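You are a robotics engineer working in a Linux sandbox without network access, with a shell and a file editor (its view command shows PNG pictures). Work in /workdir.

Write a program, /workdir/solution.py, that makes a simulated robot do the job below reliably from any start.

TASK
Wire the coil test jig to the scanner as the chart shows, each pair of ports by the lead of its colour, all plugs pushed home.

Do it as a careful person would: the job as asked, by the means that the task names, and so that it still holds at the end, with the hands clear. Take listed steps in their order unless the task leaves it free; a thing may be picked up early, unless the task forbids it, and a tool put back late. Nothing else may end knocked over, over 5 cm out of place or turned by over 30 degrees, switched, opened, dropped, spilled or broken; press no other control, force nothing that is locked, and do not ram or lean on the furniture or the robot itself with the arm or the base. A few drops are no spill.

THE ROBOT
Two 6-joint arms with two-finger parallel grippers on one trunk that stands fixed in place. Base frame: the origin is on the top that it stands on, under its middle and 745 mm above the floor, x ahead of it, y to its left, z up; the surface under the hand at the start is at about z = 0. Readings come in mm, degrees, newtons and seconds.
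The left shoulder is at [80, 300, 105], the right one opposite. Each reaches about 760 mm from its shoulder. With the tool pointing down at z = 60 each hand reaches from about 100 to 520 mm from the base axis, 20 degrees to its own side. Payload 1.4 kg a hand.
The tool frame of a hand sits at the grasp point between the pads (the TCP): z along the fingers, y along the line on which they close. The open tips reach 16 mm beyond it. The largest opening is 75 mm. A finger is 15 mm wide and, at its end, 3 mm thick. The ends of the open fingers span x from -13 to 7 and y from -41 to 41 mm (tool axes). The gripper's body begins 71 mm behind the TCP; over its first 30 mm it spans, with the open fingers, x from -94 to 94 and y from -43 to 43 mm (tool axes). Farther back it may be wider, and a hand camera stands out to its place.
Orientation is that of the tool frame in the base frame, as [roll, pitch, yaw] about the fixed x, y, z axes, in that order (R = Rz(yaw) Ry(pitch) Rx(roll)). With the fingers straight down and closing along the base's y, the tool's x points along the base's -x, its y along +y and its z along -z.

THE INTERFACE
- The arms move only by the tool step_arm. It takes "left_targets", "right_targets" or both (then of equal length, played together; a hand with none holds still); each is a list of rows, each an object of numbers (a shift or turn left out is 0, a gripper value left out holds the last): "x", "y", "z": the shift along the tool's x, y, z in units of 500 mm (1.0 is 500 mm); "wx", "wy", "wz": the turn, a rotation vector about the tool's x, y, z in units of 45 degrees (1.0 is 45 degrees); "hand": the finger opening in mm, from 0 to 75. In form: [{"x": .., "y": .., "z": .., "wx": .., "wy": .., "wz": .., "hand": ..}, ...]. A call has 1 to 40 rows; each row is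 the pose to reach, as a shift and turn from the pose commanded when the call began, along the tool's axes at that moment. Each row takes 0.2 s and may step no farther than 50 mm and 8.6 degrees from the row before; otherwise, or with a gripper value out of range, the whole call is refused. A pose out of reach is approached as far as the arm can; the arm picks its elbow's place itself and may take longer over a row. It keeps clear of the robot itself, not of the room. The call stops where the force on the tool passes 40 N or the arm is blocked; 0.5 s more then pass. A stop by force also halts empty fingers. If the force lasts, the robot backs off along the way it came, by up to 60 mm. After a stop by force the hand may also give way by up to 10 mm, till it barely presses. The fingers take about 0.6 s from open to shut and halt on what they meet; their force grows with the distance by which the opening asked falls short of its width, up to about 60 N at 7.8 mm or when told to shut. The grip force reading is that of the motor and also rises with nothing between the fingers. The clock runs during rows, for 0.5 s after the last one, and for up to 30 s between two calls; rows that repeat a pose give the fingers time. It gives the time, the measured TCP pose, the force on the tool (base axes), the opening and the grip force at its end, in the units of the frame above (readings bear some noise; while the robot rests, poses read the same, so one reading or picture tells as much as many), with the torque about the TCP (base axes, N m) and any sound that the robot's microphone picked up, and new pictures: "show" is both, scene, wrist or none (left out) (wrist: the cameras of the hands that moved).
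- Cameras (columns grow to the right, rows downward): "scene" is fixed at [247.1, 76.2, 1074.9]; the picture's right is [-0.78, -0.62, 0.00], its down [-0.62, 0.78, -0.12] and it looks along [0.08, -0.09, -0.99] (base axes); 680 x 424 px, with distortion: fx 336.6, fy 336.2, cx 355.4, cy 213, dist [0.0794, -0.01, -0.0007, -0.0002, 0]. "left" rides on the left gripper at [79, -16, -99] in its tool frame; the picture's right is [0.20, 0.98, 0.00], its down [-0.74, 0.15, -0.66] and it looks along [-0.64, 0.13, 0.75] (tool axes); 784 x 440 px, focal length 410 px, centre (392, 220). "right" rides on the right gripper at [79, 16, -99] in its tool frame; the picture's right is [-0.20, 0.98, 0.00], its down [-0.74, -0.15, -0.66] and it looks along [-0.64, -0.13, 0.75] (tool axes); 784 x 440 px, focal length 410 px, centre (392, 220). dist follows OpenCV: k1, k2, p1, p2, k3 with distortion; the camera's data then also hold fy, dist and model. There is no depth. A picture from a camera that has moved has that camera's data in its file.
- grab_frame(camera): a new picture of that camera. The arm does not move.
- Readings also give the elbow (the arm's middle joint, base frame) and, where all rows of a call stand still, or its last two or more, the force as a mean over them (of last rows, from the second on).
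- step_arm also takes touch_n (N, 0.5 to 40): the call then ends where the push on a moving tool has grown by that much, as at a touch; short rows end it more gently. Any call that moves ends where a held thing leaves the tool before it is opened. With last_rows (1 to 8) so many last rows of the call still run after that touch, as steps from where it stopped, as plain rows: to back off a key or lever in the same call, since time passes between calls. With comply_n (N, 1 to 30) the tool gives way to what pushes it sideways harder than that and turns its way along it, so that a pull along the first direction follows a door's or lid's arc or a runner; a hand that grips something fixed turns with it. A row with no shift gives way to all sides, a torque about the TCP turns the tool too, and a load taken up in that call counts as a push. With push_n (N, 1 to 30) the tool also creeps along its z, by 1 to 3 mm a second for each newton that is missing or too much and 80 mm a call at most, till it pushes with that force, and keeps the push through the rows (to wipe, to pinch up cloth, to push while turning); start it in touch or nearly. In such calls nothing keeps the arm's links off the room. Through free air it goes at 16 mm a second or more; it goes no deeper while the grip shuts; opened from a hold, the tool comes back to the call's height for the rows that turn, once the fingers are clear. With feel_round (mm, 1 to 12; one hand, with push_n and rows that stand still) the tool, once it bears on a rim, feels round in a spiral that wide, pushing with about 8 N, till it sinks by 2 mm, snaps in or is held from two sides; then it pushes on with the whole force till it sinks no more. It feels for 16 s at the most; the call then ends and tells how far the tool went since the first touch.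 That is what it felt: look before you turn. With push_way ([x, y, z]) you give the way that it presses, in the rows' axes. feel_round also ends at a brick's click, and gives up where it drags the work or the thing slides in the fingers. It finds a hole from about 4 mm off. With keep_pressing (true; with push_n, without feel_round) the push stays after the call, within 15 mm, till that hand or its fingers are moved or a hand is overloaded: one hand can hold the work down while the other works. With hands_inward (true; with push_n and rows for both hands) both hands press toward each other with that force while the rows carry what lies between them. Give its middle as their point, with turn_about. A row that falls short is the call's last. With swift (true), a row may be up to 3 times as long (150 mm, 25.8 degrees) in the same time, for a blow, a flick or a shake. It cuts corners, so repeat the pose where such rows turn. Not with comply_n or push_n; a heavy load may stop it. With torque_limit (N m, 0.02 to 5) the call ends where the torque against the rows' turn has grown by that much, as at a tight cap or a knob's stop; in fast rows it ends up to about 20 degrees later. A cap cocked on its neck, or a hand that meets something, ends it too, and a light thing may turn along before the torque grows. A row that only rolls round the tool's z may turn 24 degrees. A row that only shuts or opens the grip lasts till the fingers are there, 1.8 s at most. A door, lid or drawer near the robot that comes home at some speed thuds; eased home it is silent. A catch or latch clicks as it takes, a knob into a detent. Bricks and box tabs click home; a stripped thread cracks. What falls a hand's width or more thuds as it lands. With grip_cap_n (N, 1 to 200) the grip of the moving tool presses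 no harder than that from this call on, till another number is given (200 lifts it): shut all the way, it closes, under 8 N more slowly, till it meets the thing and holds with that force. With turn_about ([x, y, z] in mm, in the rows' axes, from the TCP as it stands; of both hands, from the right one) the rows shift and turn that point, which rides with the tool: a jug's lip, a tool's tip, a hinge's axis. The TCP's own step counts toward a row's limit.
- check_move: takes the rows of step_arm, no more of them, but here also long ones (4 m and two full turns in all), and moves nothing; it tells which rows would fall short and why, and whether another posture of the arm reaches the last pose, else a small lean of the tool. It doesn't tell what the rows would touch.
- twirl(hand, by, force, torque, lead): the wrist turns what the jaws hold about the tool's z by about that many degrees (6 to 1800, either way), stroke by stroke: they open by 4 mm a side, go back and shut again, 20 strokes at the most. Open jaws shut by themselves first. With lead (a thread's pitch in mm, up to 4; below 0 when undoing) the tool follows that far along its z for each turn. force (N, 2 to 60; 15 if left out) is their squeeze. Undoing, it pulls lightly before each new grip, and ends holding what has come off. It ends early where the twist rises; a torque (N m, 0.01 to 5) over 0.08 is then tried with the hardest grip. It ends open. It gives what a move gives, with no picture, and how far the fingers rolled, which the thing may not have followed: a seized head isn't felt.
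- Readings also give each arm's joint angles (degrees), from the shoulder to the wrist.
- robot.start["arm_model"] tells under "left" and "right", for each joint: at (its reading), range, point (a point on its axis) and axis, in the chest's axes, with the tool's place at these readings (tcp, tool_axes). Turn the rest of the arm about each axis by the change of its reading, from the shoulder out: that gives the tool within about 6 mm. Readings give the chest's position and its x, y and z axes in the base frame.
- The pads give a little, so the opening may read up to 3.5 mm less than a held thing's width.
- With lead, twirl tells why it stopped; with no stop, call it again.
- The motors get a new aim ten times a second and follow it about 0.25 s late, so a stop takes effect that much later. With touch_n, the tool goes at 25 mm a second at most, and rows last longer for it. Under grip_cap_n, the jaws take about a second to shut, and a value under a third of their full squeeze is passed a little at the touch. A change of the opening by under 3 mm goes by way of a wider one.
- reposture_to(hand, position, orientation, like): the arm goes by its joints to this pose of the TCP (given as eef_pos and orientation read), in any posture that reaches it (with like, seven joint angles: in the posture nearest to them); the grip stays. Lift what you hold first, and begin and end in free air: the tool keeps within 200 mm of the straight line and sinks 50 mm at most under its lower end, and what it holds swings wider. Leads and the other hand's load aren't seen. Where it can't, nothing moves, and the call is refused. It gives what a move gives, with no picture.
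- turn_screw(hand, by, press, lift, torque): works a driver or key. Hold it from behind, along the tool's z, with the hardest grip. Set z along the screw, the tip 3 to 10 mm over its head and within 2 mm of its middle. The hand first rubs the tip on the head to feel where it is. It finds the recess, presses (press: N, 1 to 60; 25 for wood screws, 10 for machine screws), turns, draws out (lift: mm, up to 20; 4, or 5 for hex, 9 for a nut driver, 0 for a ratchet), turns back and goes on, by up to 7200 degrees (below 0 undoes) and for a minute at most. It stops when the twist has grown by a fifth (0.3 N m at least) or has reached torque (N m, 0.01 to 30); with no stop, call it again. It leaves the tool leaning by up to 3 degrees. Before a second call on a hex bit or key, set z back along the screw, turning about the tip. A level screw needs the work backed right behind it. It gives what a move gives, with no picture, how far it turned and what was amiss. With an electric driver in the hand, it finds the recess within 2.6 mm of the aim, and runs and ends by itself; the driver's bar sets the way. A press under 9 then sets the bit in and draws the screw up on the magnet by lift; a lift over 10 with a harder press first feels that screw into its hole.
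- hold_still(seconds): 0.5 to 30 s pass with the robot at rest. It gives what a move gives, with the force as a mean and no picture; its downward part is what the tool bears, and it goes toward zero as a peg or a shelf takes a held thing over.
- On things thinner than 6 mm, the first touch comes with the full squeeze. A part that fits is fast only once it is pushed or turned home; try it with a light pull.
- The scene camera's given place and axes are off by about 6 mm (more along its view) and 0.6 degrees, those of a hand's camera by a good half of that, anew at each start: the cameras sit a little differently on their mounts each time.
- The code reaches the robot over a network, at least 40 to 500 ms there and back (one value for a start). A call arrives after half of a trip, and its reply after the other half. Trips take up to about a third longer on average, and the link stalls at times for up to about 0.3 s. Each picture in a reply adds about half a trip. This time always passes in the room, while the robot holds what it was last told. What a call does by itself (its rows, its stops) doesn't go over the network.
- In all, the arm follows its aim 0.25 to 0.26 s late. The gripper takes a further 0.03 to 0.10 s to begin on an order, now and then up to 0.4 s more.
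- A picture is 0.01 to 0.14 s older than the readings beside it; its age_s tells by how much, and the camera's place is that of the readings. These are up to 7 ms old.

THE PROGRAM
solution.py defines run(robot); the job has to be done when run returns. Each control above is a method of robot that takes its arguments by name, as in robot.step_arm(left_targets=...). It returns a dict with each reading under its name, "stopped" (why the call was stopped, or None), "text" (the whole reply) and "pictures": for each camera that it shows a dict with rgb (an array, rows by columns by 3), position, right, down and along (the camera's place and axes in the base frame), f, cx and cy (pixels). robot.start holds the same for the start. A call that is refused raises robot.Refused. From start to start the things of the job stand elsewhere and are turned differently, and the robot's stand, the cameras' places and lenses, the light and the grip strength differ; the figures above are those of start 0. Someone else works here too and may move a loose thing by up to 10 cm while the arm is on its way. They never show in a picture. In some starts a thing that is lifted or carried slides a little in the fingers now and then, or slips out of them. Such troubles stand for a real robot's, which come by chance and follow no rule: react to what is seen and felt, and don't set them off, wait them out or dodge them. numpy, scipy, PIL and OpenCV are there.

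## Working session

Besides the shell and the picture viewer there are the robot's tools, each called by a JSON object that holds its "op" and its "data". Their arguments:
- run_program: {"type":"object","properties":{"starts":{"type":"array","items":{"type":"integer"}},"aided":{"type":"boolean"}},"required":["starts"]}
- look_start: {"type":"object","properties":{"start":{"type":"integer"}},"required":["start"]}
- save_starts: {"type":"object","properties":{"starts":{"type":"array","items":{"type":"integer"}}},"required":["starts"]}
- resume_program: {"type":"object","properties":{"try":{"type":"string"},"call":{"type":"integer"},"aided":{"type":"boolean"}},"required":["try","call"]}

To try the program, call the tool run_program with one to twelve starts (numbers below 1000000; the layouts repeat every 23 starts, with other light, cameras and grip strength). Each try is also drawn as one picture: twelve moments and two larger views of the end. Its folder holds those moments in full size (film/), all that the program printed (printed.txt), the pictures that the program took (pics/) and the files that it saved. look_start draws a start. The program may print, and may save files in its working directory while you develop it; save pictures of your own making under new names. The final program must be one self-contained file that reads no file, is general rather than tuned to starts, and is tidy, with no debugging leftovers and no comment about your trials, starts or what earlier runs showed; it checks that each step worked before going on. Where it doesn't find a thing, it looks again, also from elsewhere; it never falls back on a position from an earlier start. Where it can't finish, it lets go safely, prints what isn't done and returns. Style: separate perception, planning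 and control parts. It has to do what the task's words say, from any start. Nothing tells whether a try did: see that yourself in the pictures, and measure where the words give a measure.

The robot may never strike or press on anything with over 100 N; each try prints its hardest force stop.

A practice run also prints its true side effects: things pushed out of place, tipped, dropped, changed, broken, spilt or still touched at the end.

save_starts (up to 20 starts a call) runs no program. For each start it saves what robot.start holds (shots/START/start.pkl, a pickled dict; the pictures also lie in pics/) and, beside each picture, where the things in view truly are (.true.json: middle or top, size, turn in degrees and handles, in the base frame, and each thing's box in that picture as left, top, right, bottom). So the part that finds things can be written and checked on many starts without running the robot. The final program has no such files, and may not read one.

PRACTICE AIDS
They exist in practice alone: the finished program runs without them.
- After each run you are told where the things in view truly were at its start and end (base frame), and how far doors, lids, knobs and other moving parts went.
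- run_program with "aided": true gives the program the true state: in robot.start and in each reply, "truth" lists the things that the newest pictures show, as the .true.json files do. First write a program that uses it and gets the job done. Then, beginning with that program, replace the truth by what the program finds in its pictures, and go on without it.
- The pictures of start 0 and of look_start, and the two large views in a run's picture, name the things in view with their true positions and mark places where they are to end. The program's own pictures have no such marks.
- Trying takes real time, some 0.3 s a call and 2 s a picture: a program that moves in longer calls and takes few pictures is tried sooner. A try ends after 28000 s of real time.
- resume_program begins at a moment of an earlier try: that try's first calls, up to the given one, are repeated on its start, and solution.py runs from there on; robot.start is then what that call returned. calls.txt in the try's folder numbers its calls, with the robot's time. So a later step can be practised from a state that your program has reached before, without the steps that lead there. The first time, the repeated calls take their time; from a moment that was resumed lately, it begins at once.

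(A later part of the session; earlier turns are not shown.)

View /workdir/v/a.png

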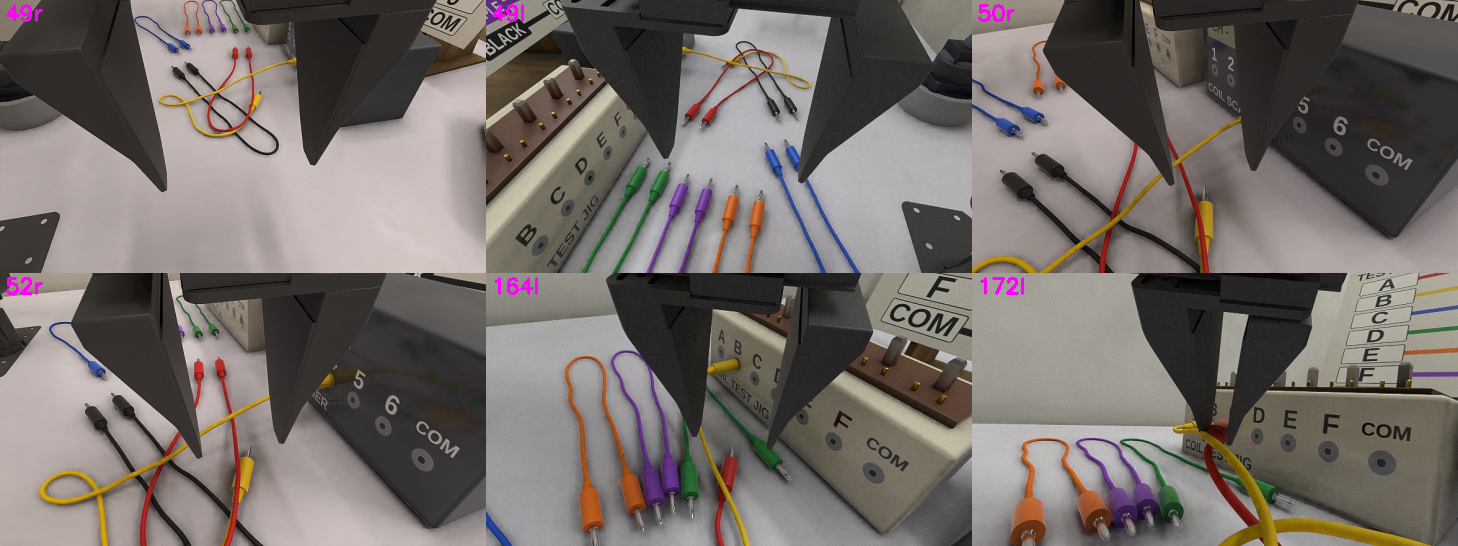

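```bash
cd /workdir; wc -l p/*.py; cat build.py; cat p/a_base.py
```

```text
  217 p/a_base.py
  327 p/b_panel.py
  151 p/c_plugs.py
    2 p/d_chart.py
  100 p/e_scene.py
  271 p/f_plan.py
  161 p/g_control.py
  333 p/h_skills.py
  140 p/i_job.py
 1702 total
import sys,glob,re
dev='dev' in sys.argv
out=[]
for f in sorted(glob.glob('/workdir/p/?_*.py')):
    for l in open(f):
        if re.match(r'from [a-z]_\w+ import \*',l): continue
        if l.rstrip().endswith('#dev') and not dev: continue
        out.append(l)
s=''.join(out)
s=re.sub(r'\n{4,}','\n\n\n',s); s=re.sub(r'\n\n\n+(    )',r'\n\n\1',s)
for a in sys.argv[1:]:
    if '=' in a: s+=a+'\n'
open('/workdir/solution.py','w').write(s); compile(s,'solution.py','exec'); print(len(s.splitlines()),'lines')
"""Wires the coil test jig to the scanner as the wiring chart shows.

Parts: geometry, perception, planning, control and the job. Lengths are in mm, angles in
degrees and forces in N; places are in the base frame unless a name says otherwise.
"""
import collections
import contextlib
import itertools

import cv2
import numpy as np
from scipy.optimize import linear_sum_assignment
from scipy.spatial.transform import Rotation

cv2.setNumThreads(1)

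HANDS = ("left", "right")
SIDE = {"left": 1, "right": -1}

# A plug, along its axis from the middle of the barrel toward the pin.
BARREL_RADIUS, BARREL_HALF = 6.2, 14.5
CONE_END, PIN_END = -24.5, 31.5

# A front panel. Its frame lies in the middle port, with x into the box and z up.
PORT_HEIGHT, PORT_PITCH, PORT_COUNT = 42.0, 34.0, 7
PORTS = np.array([[0.0, PORT_PITCH * (3 - k), 0.0] for k in range(PORT_COUNT)])
LABEL_RISE = 19.5
BOX_HALF_WIDTH, BOX_DEPTH = 130.0, 105.0
BOX_HEIGHT = {"jig": 88.0, "scanner": 115.0}

# The gripper, in its tool frame. The toe is the corner of the fingertip that the camera sees.
TOE = np.array([7.0, 0.0, 15.0])
FINGER_SECTIONS = [(15, -4, 3), (-3, -19, 7), (-22, -38, 13), (-36, -56, 19), (-45, -75, 24), (-49, -94, 26), (-71, -94, 26)]
"""Sections of a finger: z, the x of its front edge and its thickness. The rear edge is straight."""


class Trouble(Exception):
    """A step did not work; the job may try it again in another way."""


class FellShort(Trouble):
    """An arm did not get to where it was sent."""


class NotThere(Trouble):
    """A closer look shows no plug where one was seen."""


# ---------------------------------------------------------------------------------------------
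# Geometry
# ---------------------------------------------------------------------------------------------

UP = np.array([0.0, 0.0, 1.0])


def unit(vector):
    return np.asarray(vector, float) / np.linalg.norm(vector)


def turn(vector):
    return Rotation.from_rotvec(vector, degrees=True).as_matrix()


def turn_vector(matrix):
    return Rotation.from_matrix(matrix).as_rotvec(degrees=True)


def wrap(angle):
    return (angle + 180) % 360 - 180


def heading_of(direction):
    return np.degrees(np.arctan2(direction[1], direction[0]))


def tool_axes(heading, tilt, roll=0.0):
    """Fingers tilted forward from straight down, facing a heading and rolled about it."""
    return Rotation.from_euler("ZXY", [heading, roll, 180 - tilt], degrees=True).as_matrix()


def robust_fit(misses, spread, start=None, rounds=4, outlier=2.0):
    """Parameters, expected within a spread of zero, that make the misses (in units of their noise) small."""
    spread = np.asarray(spread, float)
    x = np.zeros(len(spread)) if start is None else start / spread
    for _ in range(rounds):
        now = misses(x * spread)
        J = np.column_stack([(misses((x + nudge) * spread) - now) / 1e-4 for nudge in np.eye(len(x)) * 1e-4])
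        weights = np.ones(len(now))
        for _ in range(6):
            step = np.linalg.solve(J.T * weights @ J + np.eye(len(x)), -J.T * weights @ now - x)
            weights = 1 / (1 + ((now + J @ step) / outlier) ** 2)
        x = x + step
    return x * spread


class Pose:
    """A rigid frame: origin p and axes R (columns). Calling it maps points out of the frame."""

    def __init__(self, p=(0, 0, 0), R=None):
        self.p = np.array(p, float)
        self.R = np.eye(3) if R is None else np.array(R, float)

    @staticmethod
    def level(x, y, z, heading):
        return Pose((x, y, z), turn([0, 0, heading]))

    @staticmethod
    def placing(own_point, at, R):
        """The frame with axes R that has one of its own points at a given place."""
        return Pose(np.asarray(at, float) - R @ own_point, R)

    @property
    def heading(self):
        return heading_of(self.R[:, 0])

    def __matmul__(self, other):
        return Pose(self.p + self.R @ other.p, self.R @ other.R)

    def __call__(self, points):
        return np.asarray(points, float) @ self.R.T + self.p

    def inv(self):
        return Pose(-self.R.T @ self.p, self.R.T)

    def shifted(self, by):
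        return Pose(self.p + by, self.R)

    def nudged(self, change):
        """Shifted and turned by six numbers, along and about its own axes."""
        return self @ Pose(change[:3], turn(change[3:]))

    def steps_to(self, other, length, angle):
        """Evenly spaced poses up to the other one, at most so far apart."""
        shift, swing = other.p - self.p, turn_vector(self.R.T @ other.R)
        count = int(np.ceil(max(np.linalg.norm(shift) / length, np.linalg.norm(swing) / angle, 1e-6)))
        shares = np.arange(1, count + 1) / count
        return [Pose(self.p + s * shift, self.R @ R) for s, R in zip(shares, turn(np.outer(shares, swing)))]


class Chain:
    """Kinematics of one arm, from the model that the robot reports."""

    def __init__(self, model, chest):
        self.used = [j for j, axis in enumerate(model["axis"]) if np.any(axis)]
        self.at, self.limits, points, axes = (np.array(model[key], float)[self.used] for key in ("at", "range", "point", "axis"))
        self.axes = axes / np.linalg.norm(axes, axis=1, keepdims=True)
        self.points = points + chest
        self.tool = Pose(np.add(model["tcp"], chest), Rotation.from_matrix(np.transpose(model["tool_axes"])).as_matrix())

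    def frames(self, q):
        """The tool's pose, each joint's axis and a point on each axis."""
        R, p = np.eye(3), np.zeros(3)
        axes, points = np.empty((6, 3)), np.empty((6, 3))
        for j, swing in enumerate(turn(self.axes * (q - self.at)[:, None])):
            axes[j], points[j] = R @ self.axes[j], R @ self.points[j] + p
            R = R @ swing
            p = points[j] - R @ self.points[j]
        return Pose(p, R) @ self.tool, axes, points

    def forward(self, q):
        return self.frames(q)[0]

    def jacobian(self, q, own_point=(0, 0, 0)):
        """Shift of a point of the tool, and the tool's turn, for each degree of each joint."""
        tool, axes, points = self.frames(q)
        return np.vstack([np.radians(np.cross(axes, tool(own_point) - points)).T, axes.T])

    def inverse(self, pose, seed):
        """Joint angles for a pose, or None where there are none near the seed."""
        q = np.array(seed, float)
        for _ in range(25):
            now, axes, points = self.frames(q)
            miss = np.r_[pose.p - now.p, 3 * turn_vector(pose.R @ now.R.T)]
            if np.abs(miss).max() < 0.01:
                return q
            J = np.vstack([np.radians(np.cross(axes, now.p - points)).T, 3 * axes.T])
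            step = np.linalg.solve(J.T @ J + 1e-3 * np.eye(6), J.T @ miss)
            q += step / max(1.0, np.abs(step).max() / 30)
        return None

    def margin(self, q):
        """How far the joints are from their limits."""
        return -np.inf if q is None else min((q - self.limits[:, 0]).min(), (self.limits[:, 1] - q).min())


class ArmModel:
    """Where hand and camera truly are: the chain with calibrated joint offsets, joint gains and camera mount."""

    SPREAD = np.repeat([2.2, 0.02, 2.2, 0.25], [6, 6, 3, 3])
    MID_POSTURE = np.array([0, 10, 95, 50, 90, 0])

    def __init__(self, chain, mount):
        self.chain, self.given_mount = chain, mount
        self.set_errors(np.zeros(len(self.SPREAD)))

    def set_errors(self, errors):
        self.errors, self.gains, self.mount = errors, 1 + errors[6:12], self.given_mount.nudged(errors[12:])
        self.offsets = errors[:6] - errors[6:12] * self.MID_POSTURE

    def tool(self, q):
        return self.chain.forward(q * self.gains + self.offsets)

    def joints(self, tool, seed):
        q = self.chain.inverse(tool, seed * self.gains + self.offsets)
        return None if q is None else (q - self.offsets) / self.gains


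def finger_solids(opening):
    """Corners of the convex parts of both fingers in the tool frame, from the tips up."""
    fingers = [finger_corners(opening, side) for side in (1, -1)]
    return [np.vstack(finger[k:k + 2]) for k in range(len(FINGER_SECTIONS) - 1) for finger in fingers]


def finger_corners(opening, side):
    """Corners of one finger in the tool frame, section by section."""
    return np.array([[[x, side * (opening / 2 + y), z] for x in (TOE[0], front) for y in (0, thickness)]
                     for z, front, thickness in FINGER_SECTIONS])
```

```bash
cd /workdir; cat p/b_panel.py
```

```text
from a_base import *


# ---------------------------------------------------------------------------------------------
# Perception: views
# ---------------------------------------------------------------------------------------------

class View:
    """A hand camera's picture with the state of its arm."""

    def __init__(self, picture, model, q, opening):
        self.rgb, self.model, self.q, self.opening = np.asarray(picture["rgb"]), model, q, opening
        self.K = np.array([[picture["f"], 0, picture["cx"] - 0.5], [0, picture.get("fy", picture["f"]), picture["cy"] - 0.5], [0, 0, 1]])
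        if np.any(picture.get("dist", 0)):
            self.rgb = cv2.undistort(self.rgb, self.K, np.array(picture["dist"], float))
        self.grey = cv2.cvtColor(self.rgb, cv2.COLOR_RGB2GRAY)
        self.place()

    def place(self):
        """Takes over the present calibration."""
        self.tool = self.model.tool(self.q)
        self.camera = self.tool @ self.model.mount
        self.to_camera = self.camera.inv()

    def pixels(self, points):
        seen = self.to_camera(points)
        return seen[..., :2] / np.maximum(seen[..., 2:], 1.0) * self.K[[0, 1], [0, 1]] + self.K[:2, 2]

    def on_level(self, pixels, height):
        """Where the rays through pixels meet a level plane; rays that miss it end far away."""
        rays = np.c_[pixels, np.ones(len(pixels))] @ np.linalg.inv(self.K).T @ self.camera.R.T
        return self.camera.p + rays * ((self.camera.p[2] - height) / np.maximum(-rays[:, 2:], 1e-3))

    def sheet(self, image, corner, across, down, size):
        """The image on a plane whose pixel (u, v) lies at corner + u * across + v * down; 0 where unseen."""
        H = self.K @ np.column_stack([self.to_camera.R @ across, self.to_camera.R @ down, self.to_camera(corner)])
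        flat = cv2.warpPerspective(image, H, size, flags=cv2.INTER_LINEAR | cv2.WARP_INVERSE_MAP)
        flat[H[2, 0] * np.arange(size[0]) + H[2, 1] * np.arange(size[1])[:, None] + H[2, 2] < 1] = 0
        return flat

    def outline(self, solids):
        """Mask of convex solids, each given by its corners."""
        mask = np.zeros(self.grey.shape, np.uint8)
        for corners in solids:
            seen = self.to_camera(corners)
            ahead, behind = seen[seen[:, 2] >= 5], seen[seen[:, 2] < 5]
            if len(ahead):
                cuts = [a + (b - a) * (a[2] - 5) / (a[2] - b[2]) for a in ahead for b in behind]
                hull = cv2.convexHull(self.pixels(self.camera(np.array(list(ahead) + cuts))).astype(np.float32))
                cv2.fillConvexPoly(mask, np.round(hull * 8).astype(np.int32), 1, shift=3)
        return mask

    def unhidden(self, solids=(), margin=3):
        """1 where neither the gripper nor one of some further solids hides the picture, else 0."""
        body = list(itertools.product((-94, 0), (-45, 45), (-70, -90)))
        solids = [*solids, *map(self.tool, [body, *finger_solids(self.opening)])]
        return 1 - cv2.dilate(self.outline(solids), np.ones((2 * margin + 1,) * 2, np.uint8)).astype(np.float32)

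    def behind_fingers(self, points):
        """Which of some points close to the fingers are hidden by them."""
        spots = self.tool.inv()(points)
        x, y, z = (spots[:, None] + np.linspace(0.02, 0.5, 30)[:, None] * (self.model.mount.p - spots)[:, None]).T
        depth, front, thickness = np.transpose(FINGER_SECTIONS[::-1])
        outward = np.abs(y) - max(self.opening / 2, BARREL_RADIUS)
        within = (outward > -0.6) & (outward < np.interp(z, depth, thickness) + 1.5) & (x > np.interp(z, depth, front) - 1)
        return (within & (x < TOE[0] + 1) & (z < TOE[2] + 1)).any(axis=0)


def sample(image, pixels):
    """Interpolated values of an image at an array of pixels; 0 outside."""
    spots = np.asarray(pixels, np.float32).reshape(-1, pixels.shape[-2], 2)
    return cv2.remap(image, spots, None, cv2.INTER_LINEAR).reshape(pixels.shape[:-1] + image.shape[2:])


def summit(scores):
    """Height and place, finer than a pixel, of the top of a score map; no height if it is on the edge."""
    _, height, _, (u, v) = cv2.minMaxLoc(scores)
    if not (0 < u < scores.shape[1] - 1 and 0 < v < scores.shape[0] - 1):
        return 0.0, np.array([u, v], float)
    rows = scores[v, u - 1:u + 2], scores[v - 1:v + 2, u]
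    return height, np.array([u, v]) + [0.5 * (a - c) / min(a - 2 * b + c, -1e-9) for a, b, c in rows]


def local_peaks(scores, floor, spacing, most):
    """The highest local maxima of a map over a floor, as rows of (u, v)."""
    v, u = np.nonzero((scores > floor) & (scores >= cv2.dilate(scores, np.ones((spacing, spacing), np.uint8))))
    return np.c_[u, v][np.argsort(-scores[v, u])[:most]]


# ---------------------------------------------------------------------------------------------
# Perception: the two front panels and the calibration of the arms
# ---------------------------------------------------------------------------------------------

class Face:
    """A view's picture laid flat on the plane of a panel."""

    def __init__(self, view, pose, scale, half_width, half_height):
        self.scale, self.middle = scale, np.array([half_width, half_height]) * scale
        plane = pose([0, half_width, half_height]), -pose.R[:, 1] / scale, -pose.R[:, 2] / scale
        size = tuple(int(2 * m + 1) for m in self.middle)
        self.grey = view.sheet(view.grey.astype(np.float32), *plane, size)
        self.seen = view.sheet(view.unhidden(), *plane, size)

    def spot(self, points):
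        return self.middle - np.asarray(points)[..., 1:] * self.scale

    def point(self, spots):
        return np.insert((self.middle - spots) / self.scale, 0, 0.0, axis=-1)

    def patch(self, point, half, image=None):
        size = 2 * int(half * self.scale) + 1
        return cv2.getRectSubPix(self.grey if image is None else image, (size, size), tuple(self.spot(point)))

    def shows(self, point, half):
        return self.patch(point, half, self.seen).mean() > 0.93

    def match(self, template, near, reach):
        """How well and where a template fits best within reach of a point."""
        scores = cv2.matchTemplate(self.patch(near, (len(template) // 2) / self.scale + reach), template, cv2.TM_CCOEFF_NORMED)
        height, spot = summit(scores)
        return height, self.point(self.spot(near) + spot - len(scores) // 2)


def ring_template(name, scale):
    """A port as it looks on the light jig or the dark scanner."""
    half = int(10 * scale)
    radius = np.hypot(*np.mgrid[-half:half + 1, -half:half + 1])
    ring, hole = (np.clip(r * scale - radius + 0.5, 0, 1) for r in (7.3, 2.2))
    return cv2.GaussianBlur((-ring - 0.7 * hole if name == "jig" else ring - hole).astype(np.float32), (0, 0), 0.4 * scale)


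def find_port_row(view, name):
    """Pixels of a box's ports from left to right, if the view shows all of them."""
    plane = Pose((view.camera.p[0] + 270, view.camera.p[1], PORT_HEIGHT))
    face = Face(view, plane, 2.0, 430, 90)
    scores = np.zeros_like(face.grey)
    for size in (0.68, 0.82, 1.0, 1.2):
        template = ring_template(name, face.scale * size)
        half = len(template) // 2
        scores = np.maximum(scores, np.pad(cv2.matchTemplate(face.grey, template, cv2.TM_CCOEFF_NORMED), half))
    spots = local_peaks(scores * face.seen, 0.62, 15, 60)
    best, row = 0.0, None
    for first, last in itertools.permutations(spots, 2):
        step = (last - first) / (PORT_COUNT - 1)
        if 0.6 < step[0] / (PORT_PITCH * face.scale) < 1.35 and abs(step[1]) < 0.25 * step[0]:
            misses = np.abs(first + np.outer(range(PORT_COUNT), step) - spots[:, None]) / (step[0] * np.array([0.25, 0.04]))
            misses = misses.max(axis=2)
            found = spots[misses.argmin(axis=0)]
            height = scores[found[:, 1], found[:, 0]].mean()
            if misses.min(axis=0).max() < 1 and height > max(best, 0.75):
                best, row = height, found
    return None if row is None else view.pixels(plane(face.point(row)))


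class Panel:
    """The front of a box: where it stands, and marks (ports and lettering) by which it is found again."""

    MARK_HALF, SCALE = 10, 3.0

    def __init__(self, name, view, row):
        self.name = name
        self.pose = Pose.level(view.camera.p[0] + 270, view.camera.p[1], PORT_HEIGHT, 0)
        self.pose = self.fit(view, PORTS, row, freedom=(300, 300, 15, 3, 3, 20))[0]
        self.marks = self.face = self.first_sighting = None

    def fit(self, view, points, pixels, freedom=(30, 30, 2, 0.5, 0.5, 6), start=None):
        """The pose that brings points of the panel to their pixels, and each point's miss."""
        start = start or self.pose
        level = Pose.level(*start.p[:2], PORT_HEIGHT, start.heading)
        misses = lambda change: view.pixels(level.nudged(change)(points)) - pixels
        change = robust_fit(lambda x: misses(x).ravel() / 0.3, freedom)
        return level.nudged(change), np.linalg.norm(misses(change), axis=1)

    def centre_rings(self, view, pose):
        """The ports that a view shows, and their exact pixels."""
        face = Face(view, pose, self.SCALE, 150, 50)
        template = ring_template(self.name, self.SCALE)
        matches = [face.match(template, port, 4) for port in PORTS]
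        good = [height > 0.8 and face.shows(point, 8) for height, point in matches]
        return PORTS[good], view.pixels(pose([point for _, point in matches]))[good]

    def learn(self, view):
        """Takes the look of the marks from a view; tells whether it showed the whole panel well."""
        ports, pixels = self.centre_rings(view, self.pose)
        if len(ports) < PORT_COUNT:
            return False
        pose = self.fit(view, ports, pixels, freedom=(30, 30, 2, 0.1, 0.1, 6))[0]
        self.first_sighting = view, self, ports, pixels
        self.face = Face(view, pose, self.SCALE, 150, 50)
        title = np.array([[0, y, -27.0] for y in range(110, -30, -17)])
        places = np.vstack([PORTS + [0, 0, LABEL_RISE], PORTS, title])
        patches = [self.face.patch(place, self.MARK_HALF) for place in places]
        lively = 0.3 * np.median([patch.std() for patch in patches[:PORT_COUNT]])
        self.marks = [(place, patch) for place, patch in zip(places, patches)
                      if patch.std() > lively and self.face.shows(place, self.MARK_HALF)]
        return sum(place[2] == LABEL_RISE for place, _ in self.marks) == PORT_COUNT

    def match_marks(self, view, pose, reach):
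        """The marks that are seen near where a pose puts them, and their pixels."""
        face = Face(view, pose, self.SCALE, 150, 50)
        points, seen = [], []
        for place, template in self.marks:
            height, point = face.match(template, place, reach)
            if height > 0.78 and face.shows(point, self.MARK_HALF - 2):
                points.append(place)
                seen.append(point)
        return np.reshape(points, (-1, 3)), view.pixels(pose(np.reshape(seen, (-1, 3))))

    def vote_shift(self, view, pose, reach):
        """The pose, shifted in its plane to where most of the lettering fits."""
        face = Face(view, pose, 1.5, 125 + reach, 65)
        votes = 0
        for place, template in self.marks:
            if place[2] != 0:
                small = cv2.resize(template, (31, 31), interpolation=cv2.INTER_AREA)
                area = cv2.getRectSubPix(face.grey, (31 + 3 * reach, 31 + 60), tuple(face.spot(place)))
                scores = np.clip(cv2.matchTemplate(area, small, cv2.TM_CCOEFF_NORMED) - 0.5, 0, 1) ** 2
                votes = votes + cv2.dilate(scores, np.ones((7, 13), np.uint8))
        spot = summit(cv2.GaussianBlur(votes, (0, 0), 2))[1]
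        return pose @ Pose(np.r_[0, (np.array(votes.shape[::-1]) // 2 - spot) / face.scale])

    def follow(self, view, pose):
        """The panel's pose with the marks and pixels that show it, starting from a close guess; or None."""
        for reach in (7, 2):
            points, pixels = self.match_marks(view, pose, reach)
            if len(points) < 4:
                return None
            pose, misses = self.fit(view, points, pixels, start=pose)
        points, pixels = points[misses < 1.2], pixels[misses < 1.2]
        if len(points) < 5 or np.count_nonzero(points[:, 2]) < 3 or np.ptp(points[:, 1]) < 1.5 * PORT_PITCH:
            return None
        return pose, points, pixels

    def search(self, view, widely):
        """Like follow, from where the panel was; widely, also from other distances and headings."""
        changes = [(0, 0)] + widely * list(itertools.product((0, -25, 25, -50, 50, -75, 75, -100, 100), (0, -15, 15)))[1:]
        best = None
        for depth, heading in changes:
            guess = self.pose.nudged(np.array([depth, 0, 0, 0, 0, heading]))
            found = self.follow(view, self.vote_shift(view, guess, 120 if widely else 16))
            if found and (not best or len(found[1]) > len(best[1])):
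                best = found
            if best and len(best[1]) >= 10:
                break
        return best if best and len(best[1]) >= (7 if widely else 5) else None

    def locate(self, view, widely=False):
        """Brings the pose up to date from a view; tells whether the panel was found."""
        found = self.search(view, False) or (widely and self.search(view, True))
        if found:
            self.pose = found[0]
        return bool(found)

    def corners(self, margin=0.0):
        sizes = (0, BOX_DEPTH), (-BOX_HALF_WIDTH, BOX_HALF_WIDTH), (-PORT_HEIGHT, BOX_HEIGHT[self.name] - PORT_HEIGHT)
        return self.pose(list(itertools.product(*[(low - margin, high + margin) for low, high in sizes])))


def find_toes(views):
    """The fingertips' places in the tool frame and their pixels, from views with the same opening."""
    view = views[0]
    brightest = np.max([each.rgb.max(axis=2) / np.percentile(each.grey, 90) for each in views], axis=0)
    parts = cv2.connectedComponents((brightest < 0.5).astype(np.uint8), connectivity=4)[1]
    toes = []
    for y in (-view.opening / 2 - 1.5, view.opening / 2 + 1.5) if view.opening > 20 else (0.0,):
        toe = TOE + [0, y, 0]
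        expected, root = view.pixels(view.tool([toe, toe + [-14, 0.1 * y, -26]]))
        finger = parts[int(root[1]), int(root[0])]
        spots = np.argwhere(parts == finger)[:, ::-1]
        near = spots[np.linalg.norm(spots - expected, axis=1) < 32]
        if finger and len(near) > 30:
            reach = near @ unit(expected - root)
            toes.append((view, toe, near[reach > reach.max() - 2].mean(axis=0)))
    return toes


def adjust(models, panels, sightings, toes):
    """Fits the arm models and the panels' poses to all sightings; gives each one's miss in pixels."""
    views = list({id(item[0]): item[0] for item in sightings + toes}.values())
    split = len(models) * len(ArmModel.SPREAD)
    before = [Pose.level(*panel.pose.p[:2], PORT_HEIGHT, panel.pose.heading) for panel in panels]

    def misses(x):
        for model, errors in zip(models, np.split(x[:split], len(models))):
            model.set_errors(errors)
        for panel, pose, (dx, dy, heading) in zip(panels, before, x[split:].reshape(-1, 3)):
            panel.pose = pose @ Pose.level(dx, dy, 0, heading)
        for view in views:
            view.place()
        return [view.pixels(panel.pose(points)) - pixels for view, panel, points, pixels in sightings]

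    def costs(x):
        marks = [np.r_[miss.mean(axis=0), (miss - miss.mean(axis=0)).ravel() / 0.6] for miss in misses(x)]
        return np.concatenate(marks + [(view.pixels(view.tool(toe)) - pixel) / 0.6 for view, toe, pixel in toes])

    spread = np.r_[np.tile(ArmModel.SPREAD, len(models)), np.tile([100, 100, 20], len(panels))]
    start = np.concatenate([model.errors for model in models] + [np.zeros(3 * len(panels))])
    return np.array([np.linalg.norm(miss, axis=1).mean() for miss in misses(robust_fit(costs, spread, start, 3, 4.0))])


def discover_panels(panels, views):
    """Adds the panels that are not known yet and whose whole row of ports shows in one of the views."""
    for name, view in itertools.product(BOX_HEIGHT, views):
        row = None if name in panels else find_port_row(view, name)
        if row is not None:
            panel = Panel(name, view, row)
            if panel.learn(view):
                panels[name] = panel


def calibrate(panels, views):
    """Calibrates the arms from views of the panels and the fingertips; tells whether all fits together."""
    models = list({id(view.model): view.model for view in views}.values())
    toes = []
    for model, is_open in itertools.product(models, (True, False)):
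        alike = [view for view in views if view.model is model and (view.opening > 20) == is_open]
        toes += find_toes(alike) if len(alike) > 1 else []
    sightings = [panel.first_sighting for panel in panels.values()]
    adjust(models, list(panels.values()), sightings, toes)
    for reach in (50, 16, 16):
        for panel in panels.values():
            panel.learn(panel.first_sighting[0])
        found = [(view, panel, panel.follow(view, panel.vote_shift(view, panel.pose, reach))) for view in views for panel in panels.values()]
        sightings = [(view, panel, *seen[1:]) for view, panel, seen in found if seen and len(seen[1]) >= 7]
        misses = adjust(models, list(panels.values()), sightings, toes)
    counts = [sum(view.model is model for view, *_ in sightings) for model in models]
    return min(counts) >= 4 and np.percentile(misses, 80) < 5
```

```bash
cd /workdir; cat p/c_plugs.py p/d_chart.py
```

```text
from b_panel import *


# ---------------------------------------------------------------------------------------------
# Perception: plugs and cables
# ---------------------------------------------------------------------------------------------

HUES = {"red": (-25, 11), "orange": (11, 34), "yellow": (34, 70), "green": (90, 175), "blue": (195, 248), "purple": (248, 310)}
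COLOURS = (*HUES, "black")


def colour_masks(view):
    """For each lead's colour, how surely each pixel has it, from 0 to 1."""
    white = np.float32(np.percentile(view.grey, 85))
    hue, saturation, value = cv2.split(cv2.cvtColor(cv2.GaussianBlur(view.rgb, (0, 0), 0.5) / white, cv2.COLOR_RGB2HSV))
    vivid = np.clip((saturation - 0.25) / 0.2, 0, 1) * np.clip((saturation * value - 0.06) / 0.06, 0, 1)
    masks = {name: vivid * ((hue - low) % 360 < high - low) for name, (low, high) in HUES.items()}
    around = cv2.blur(cv2.dilate(cv2.medianBlur(view.grey, 9), np.ones((45, 45), np.uint8)), (25, 25)) / white
    masks["black"] = (1 - vivid) * np.clip((0.6 - value / np.maximum(around, 0.6)) / 0.22, 0, 1)
    return masks


def plug_points(centres, axes, eye, layout):
    """Points of plugs as seen from an eye. Rows of the layout: along the axis, across it, and to where the front end bulges."""
    centres, axes = np.atleast_2d(centres, axes)
    across = np.cross(axes, centres - eye)
    across /= np.linalg.norm(across, axis=1, keepdims=True)
    bulge = np.cross(axes, across) * np.sign(np.sum(axes * (centres - eye), axis=1, keepdims=True))
    return centres[:, None] + layout @ np.stack([axes, across, bulge], axis=1)


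def plug_rim(grow=0.0):
    """Layout of the sides and the front of a barrel's outline, grown by a margin."""
    radius, half = BARREL_RADIUS + grow, BARREL_HALF + grow
    sides = [[s, t, 0] for t in (radius, -radius) for s in np.linspace(-12, 12, 7)]
    return np.array(sides + [[half, radius * np.cos(a), radius * np.sin(a)] for a in np.radians(range(18, 180, 18))])


def plug_outline(grow=0.0):
    """Layout of the whole outline of a barrel."""
    rim = plug_rim(grow)
    return np.vstack([rim, -rim[rim[:, 2] > 0]])


PLUG_BODY = np.array([[s, t, 0] for s in np.linspace(-13, 13, 8) for t in (-4.8, -2, 2, 4.8)])
PLUG_TAIL = np.array([[s, t, 0] for s in (-17, -19.5) for t in (-2.6, 0, 2.6)] + [[s, 0, 0] for s in range(-22, -42, -3)])
PLUG_NECK = np.array([[s, t, 0] for s in (-22, -26, -30) for t in (-7, 7)])


def plug_scores(view, mask, seen, centres, axes):
    """How well plugs fill a colour's mask, stand free in it and have their cable behind them, from 0 to 1."""
    def values(layout):
        pixels = view.pixels(plug_points(centres, axes, view.camera.p, layout))
        weights = sample(seen, pixels)
        return sample(mask, pixels) * weights + 0.4 * (1 - weights)

    near, far = values(np.vstack([plug_rim(1.8), PLUG_NECK])), values(np.vstack([plug_rim(4.5), PLUG_NECK]))
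    around = np.mean(0.25 * near + 0.75 * np.minimum(near, far), axis=1)
    direction = values(PLUG_TAIL).mean(axis=1) - values(PLUG_TAIL * [-1, 1, 1]).mean(axis=1)
    return 0.8 * (values(PLUG_BODY).mean(axis=1) - around) + 0.25 * direction


def find_edges(view, mask, pixels, normals, reach):
    """Where a mask ends along outward lines through pixels: which edges were found, and their pixels."""
    steps = np.arange(-reach - 3, reach + 3.1, 0.5)
    lines = pixels[:, None] + steps[:, None] * normals[:, None]
    drop = cv2.filter2D(sample(mask, lines), -1, np.float32([[1] * 5 + [0] + [-1] * 5]) / 5)
    drop *= (np.abs(steps) <= reach) * (1 - 0.15 * np.abs(steps) / reach)
    slope = np.sum(np.gradient(sample(view.rgb.astype(np.float32), lines), axis=1) ** 2, axis=2)
    weights = slope ** 1.5 * (np.abs(steps - steps[drop.argmax(axis=1), None]) <= 1.5) + 1e-9
    in_picture = np.all((pixels > reach + 3) & (pixels < np.array(mask.shape[::-1]) - reach - 4), axis=1)
    return (drop.max(axis=1) > 0.4) & in_picture, pixels + (weights @ steps / weights.sum(axis=1))[:, None] * normals


def fit_plug(view, mask, guess, spread, reaches=(3.0, 1.5, 1.0)):
    """A plug's pose that fits its outline, within a spread (along its axes, and about them) of a guess,
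    and for each point of the outline whether it fits."""
    layout = plug_outline()
    outline = lambda plug, grow=0.0: plug_points(plug.p, plug.R[:, 0], view.camera.p, plug_outline(grow) if grow else layout)[0]
    scale = view.K[0, 0] / view.to_camera(guess.p)[2]
    change = np.zeros(6)
    for reach in reaches:
        plug = guess.nudged(change)
        points = outline(plug)
        tangents = np.where(layout[:, 2:] == 0, plug.R[:, 0], np.cross(plug.R[:, 0], points - plug.p) / BARREL_RADIUS)
        normals = (view.pixels(points + 0.1 * tangents) - view.pixels(points))[:, ::-1] * [1, -1]
        normals *= np.sign(np.sum(normals * (view.pixels(points) - view.pixels(plug.p)), axis=1, keepdims=True))
        normals /= np.linalg.norm(normals, axis=1, keepdims=True) + 1e-9
        found, edges = find_edges(view, mask, view.pixels(points), normals, max(reach * scale, 1.5))
        found &= ~view.behind_fingers(outline(plug, 0.5))
        misses = lambda x: np.sum((view.pixels(outline(guess.nudged(x))) - edges) * normals, axis=1) * found / 0.5
        change = robust_fit(misses, spread, change, rounds=1)
    return guess.nudged(change), found & (np.abs(misses(change)) < max(2.0, 0.9 * scale))


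def find_plugs(view, mask, seen, allowed):
    """Plugs of one colour that lie on the table, best first, each with a score from 0 to 1."""
    rows, columns = np.mgrid[:mask.shape[0]:8, :mask.shape[1]:8]
    depths = view.to_camera(view.on_level(np.c_[columns.ravel(), rows.ravel()], BARREL_RADIUS))[:, 2].reshape(rows.shape)
    solid = cv2.morphologyEx((mask * seen > 0.5).astype(np.uint8), cv2.MORPH_CLOSE, np.ones((3, 3), np.uint8))
    thickness = cv2.distanceTransform(solid, cv2.DIST_L2, 5) * cv2.resize(depths, mask.shape[::-1]) / view.K[0, 0]
    spots = view.on_level(local_peaks(thickness.astype(np.float32), 3.3, 5, 3000), BARREL_RADIUS)
    headings, slides = (grid.ravel() for grid in np.meshgrid(np.arange(0, 360, 12), np.arange(-12, 13, 3)))
    axes = turn(np.outer(headings, UP))[:, :, 0]
    tried, plugs = [], []
    for spot in spots[allowed(spots)]:
        if len(tried) < 60 and all(np.linalg.norm(spot - other) > 6 for other in tried):
            tried.append(spot)
            centres = spot + slides[:, None] * axes
            scores = plug_scores(view, mask, seen, centres, axes)
            best = scores.argmax()
            if scores[best] > 0.45:
                plugs.append((Pose.level(*centres[best], headings[best]), scores[best]))
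    fitted = []
    for plug, _ in distinct(plugs)[:5]:
        plug, fits = fit_plug(view, mask * seen, plug, [4, 3, 0.5, 0.1, 2, 10])
        fitted.append((plug, 0.8 * plug_scores(view, mask, seen, plug.p, plug.R[:, 0])[0] + 0.2 * min(1, fits.mean() / 0.8)))
    return distinct(fitted)


def distinct(plugs, apart=11.0):
    """The best of those scored plugs that would overlap, best first."""
    kept = []
    for plug, score in sorted(plugs, key=lambda item: -item[1]):
        if all(np.linalg.norm(other.inv()(plug.p) / [2.3, 1, 3]) > apart for other, _ in kept):
            kept.append((plug, score))
    return kept


def track_plug(view, mask, guess, reach):
    """A plug's pose, within reach of a guess across the line of sight, and the share of its outline that fits."""
    steps = np.linspace(-reach, reach, int(2 * reach) + 1)
    shifts = np.array([[0, across, up] for across in steps for up in steps])
    scores = plug_scores(view, mask, view.unhidden(), guess(shifts), np.tile(guess.R[:, 0], (len(shifts), 1)))
    best = shifts[np.argmax(scores - 0.1 * np.sum(shifts ** 2, axis=1) / reach ** 2)]
    plug, fits = fit_plug(view, mask, guess @ Pose(best), [2.5, 3, 3, 0.01, 2, 3])
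    return plug, fits.mean()


def fingers_fouled(view, masks, colour):
    """Whether the cable of another lead runs across the fingers, so that it may be caught between them."""
    fingers = cv2.erode(view.outline(map(view.tool, finger_solids(view.opening + 1.5)[:4])), np.ones((8, 8), np.uint8))
    strays = [cv2.erode(masks[other], np.ones((4, 4), np.uint8)) * fingers for other in HUES if other != colour]
    view.foul = max(np.sum(stray) for stray in strays) #dev
    return max(np.sum(stray) for stray in strays) > 35


def held_plug(view, mask, guess):
    """The pose in the tool frame of the plug between the fingers, and the share of its outline that fits."""
    plug, fits = fit_plug(view, mask, view.tool @ guess, [3, 3, 3, 0.01, 6, 1], (4, 2.5, 1.5, 1, 1))
    return view.tool.inv() @ plug, fits.mean()
from c_plugs import *
FIXED={"red":(0,1),"yellow":(1,3),"blue":(2,0),"green":(3,5),"orange":(4,2),"purple":(5,4),"black":(6,6)} #dev
```

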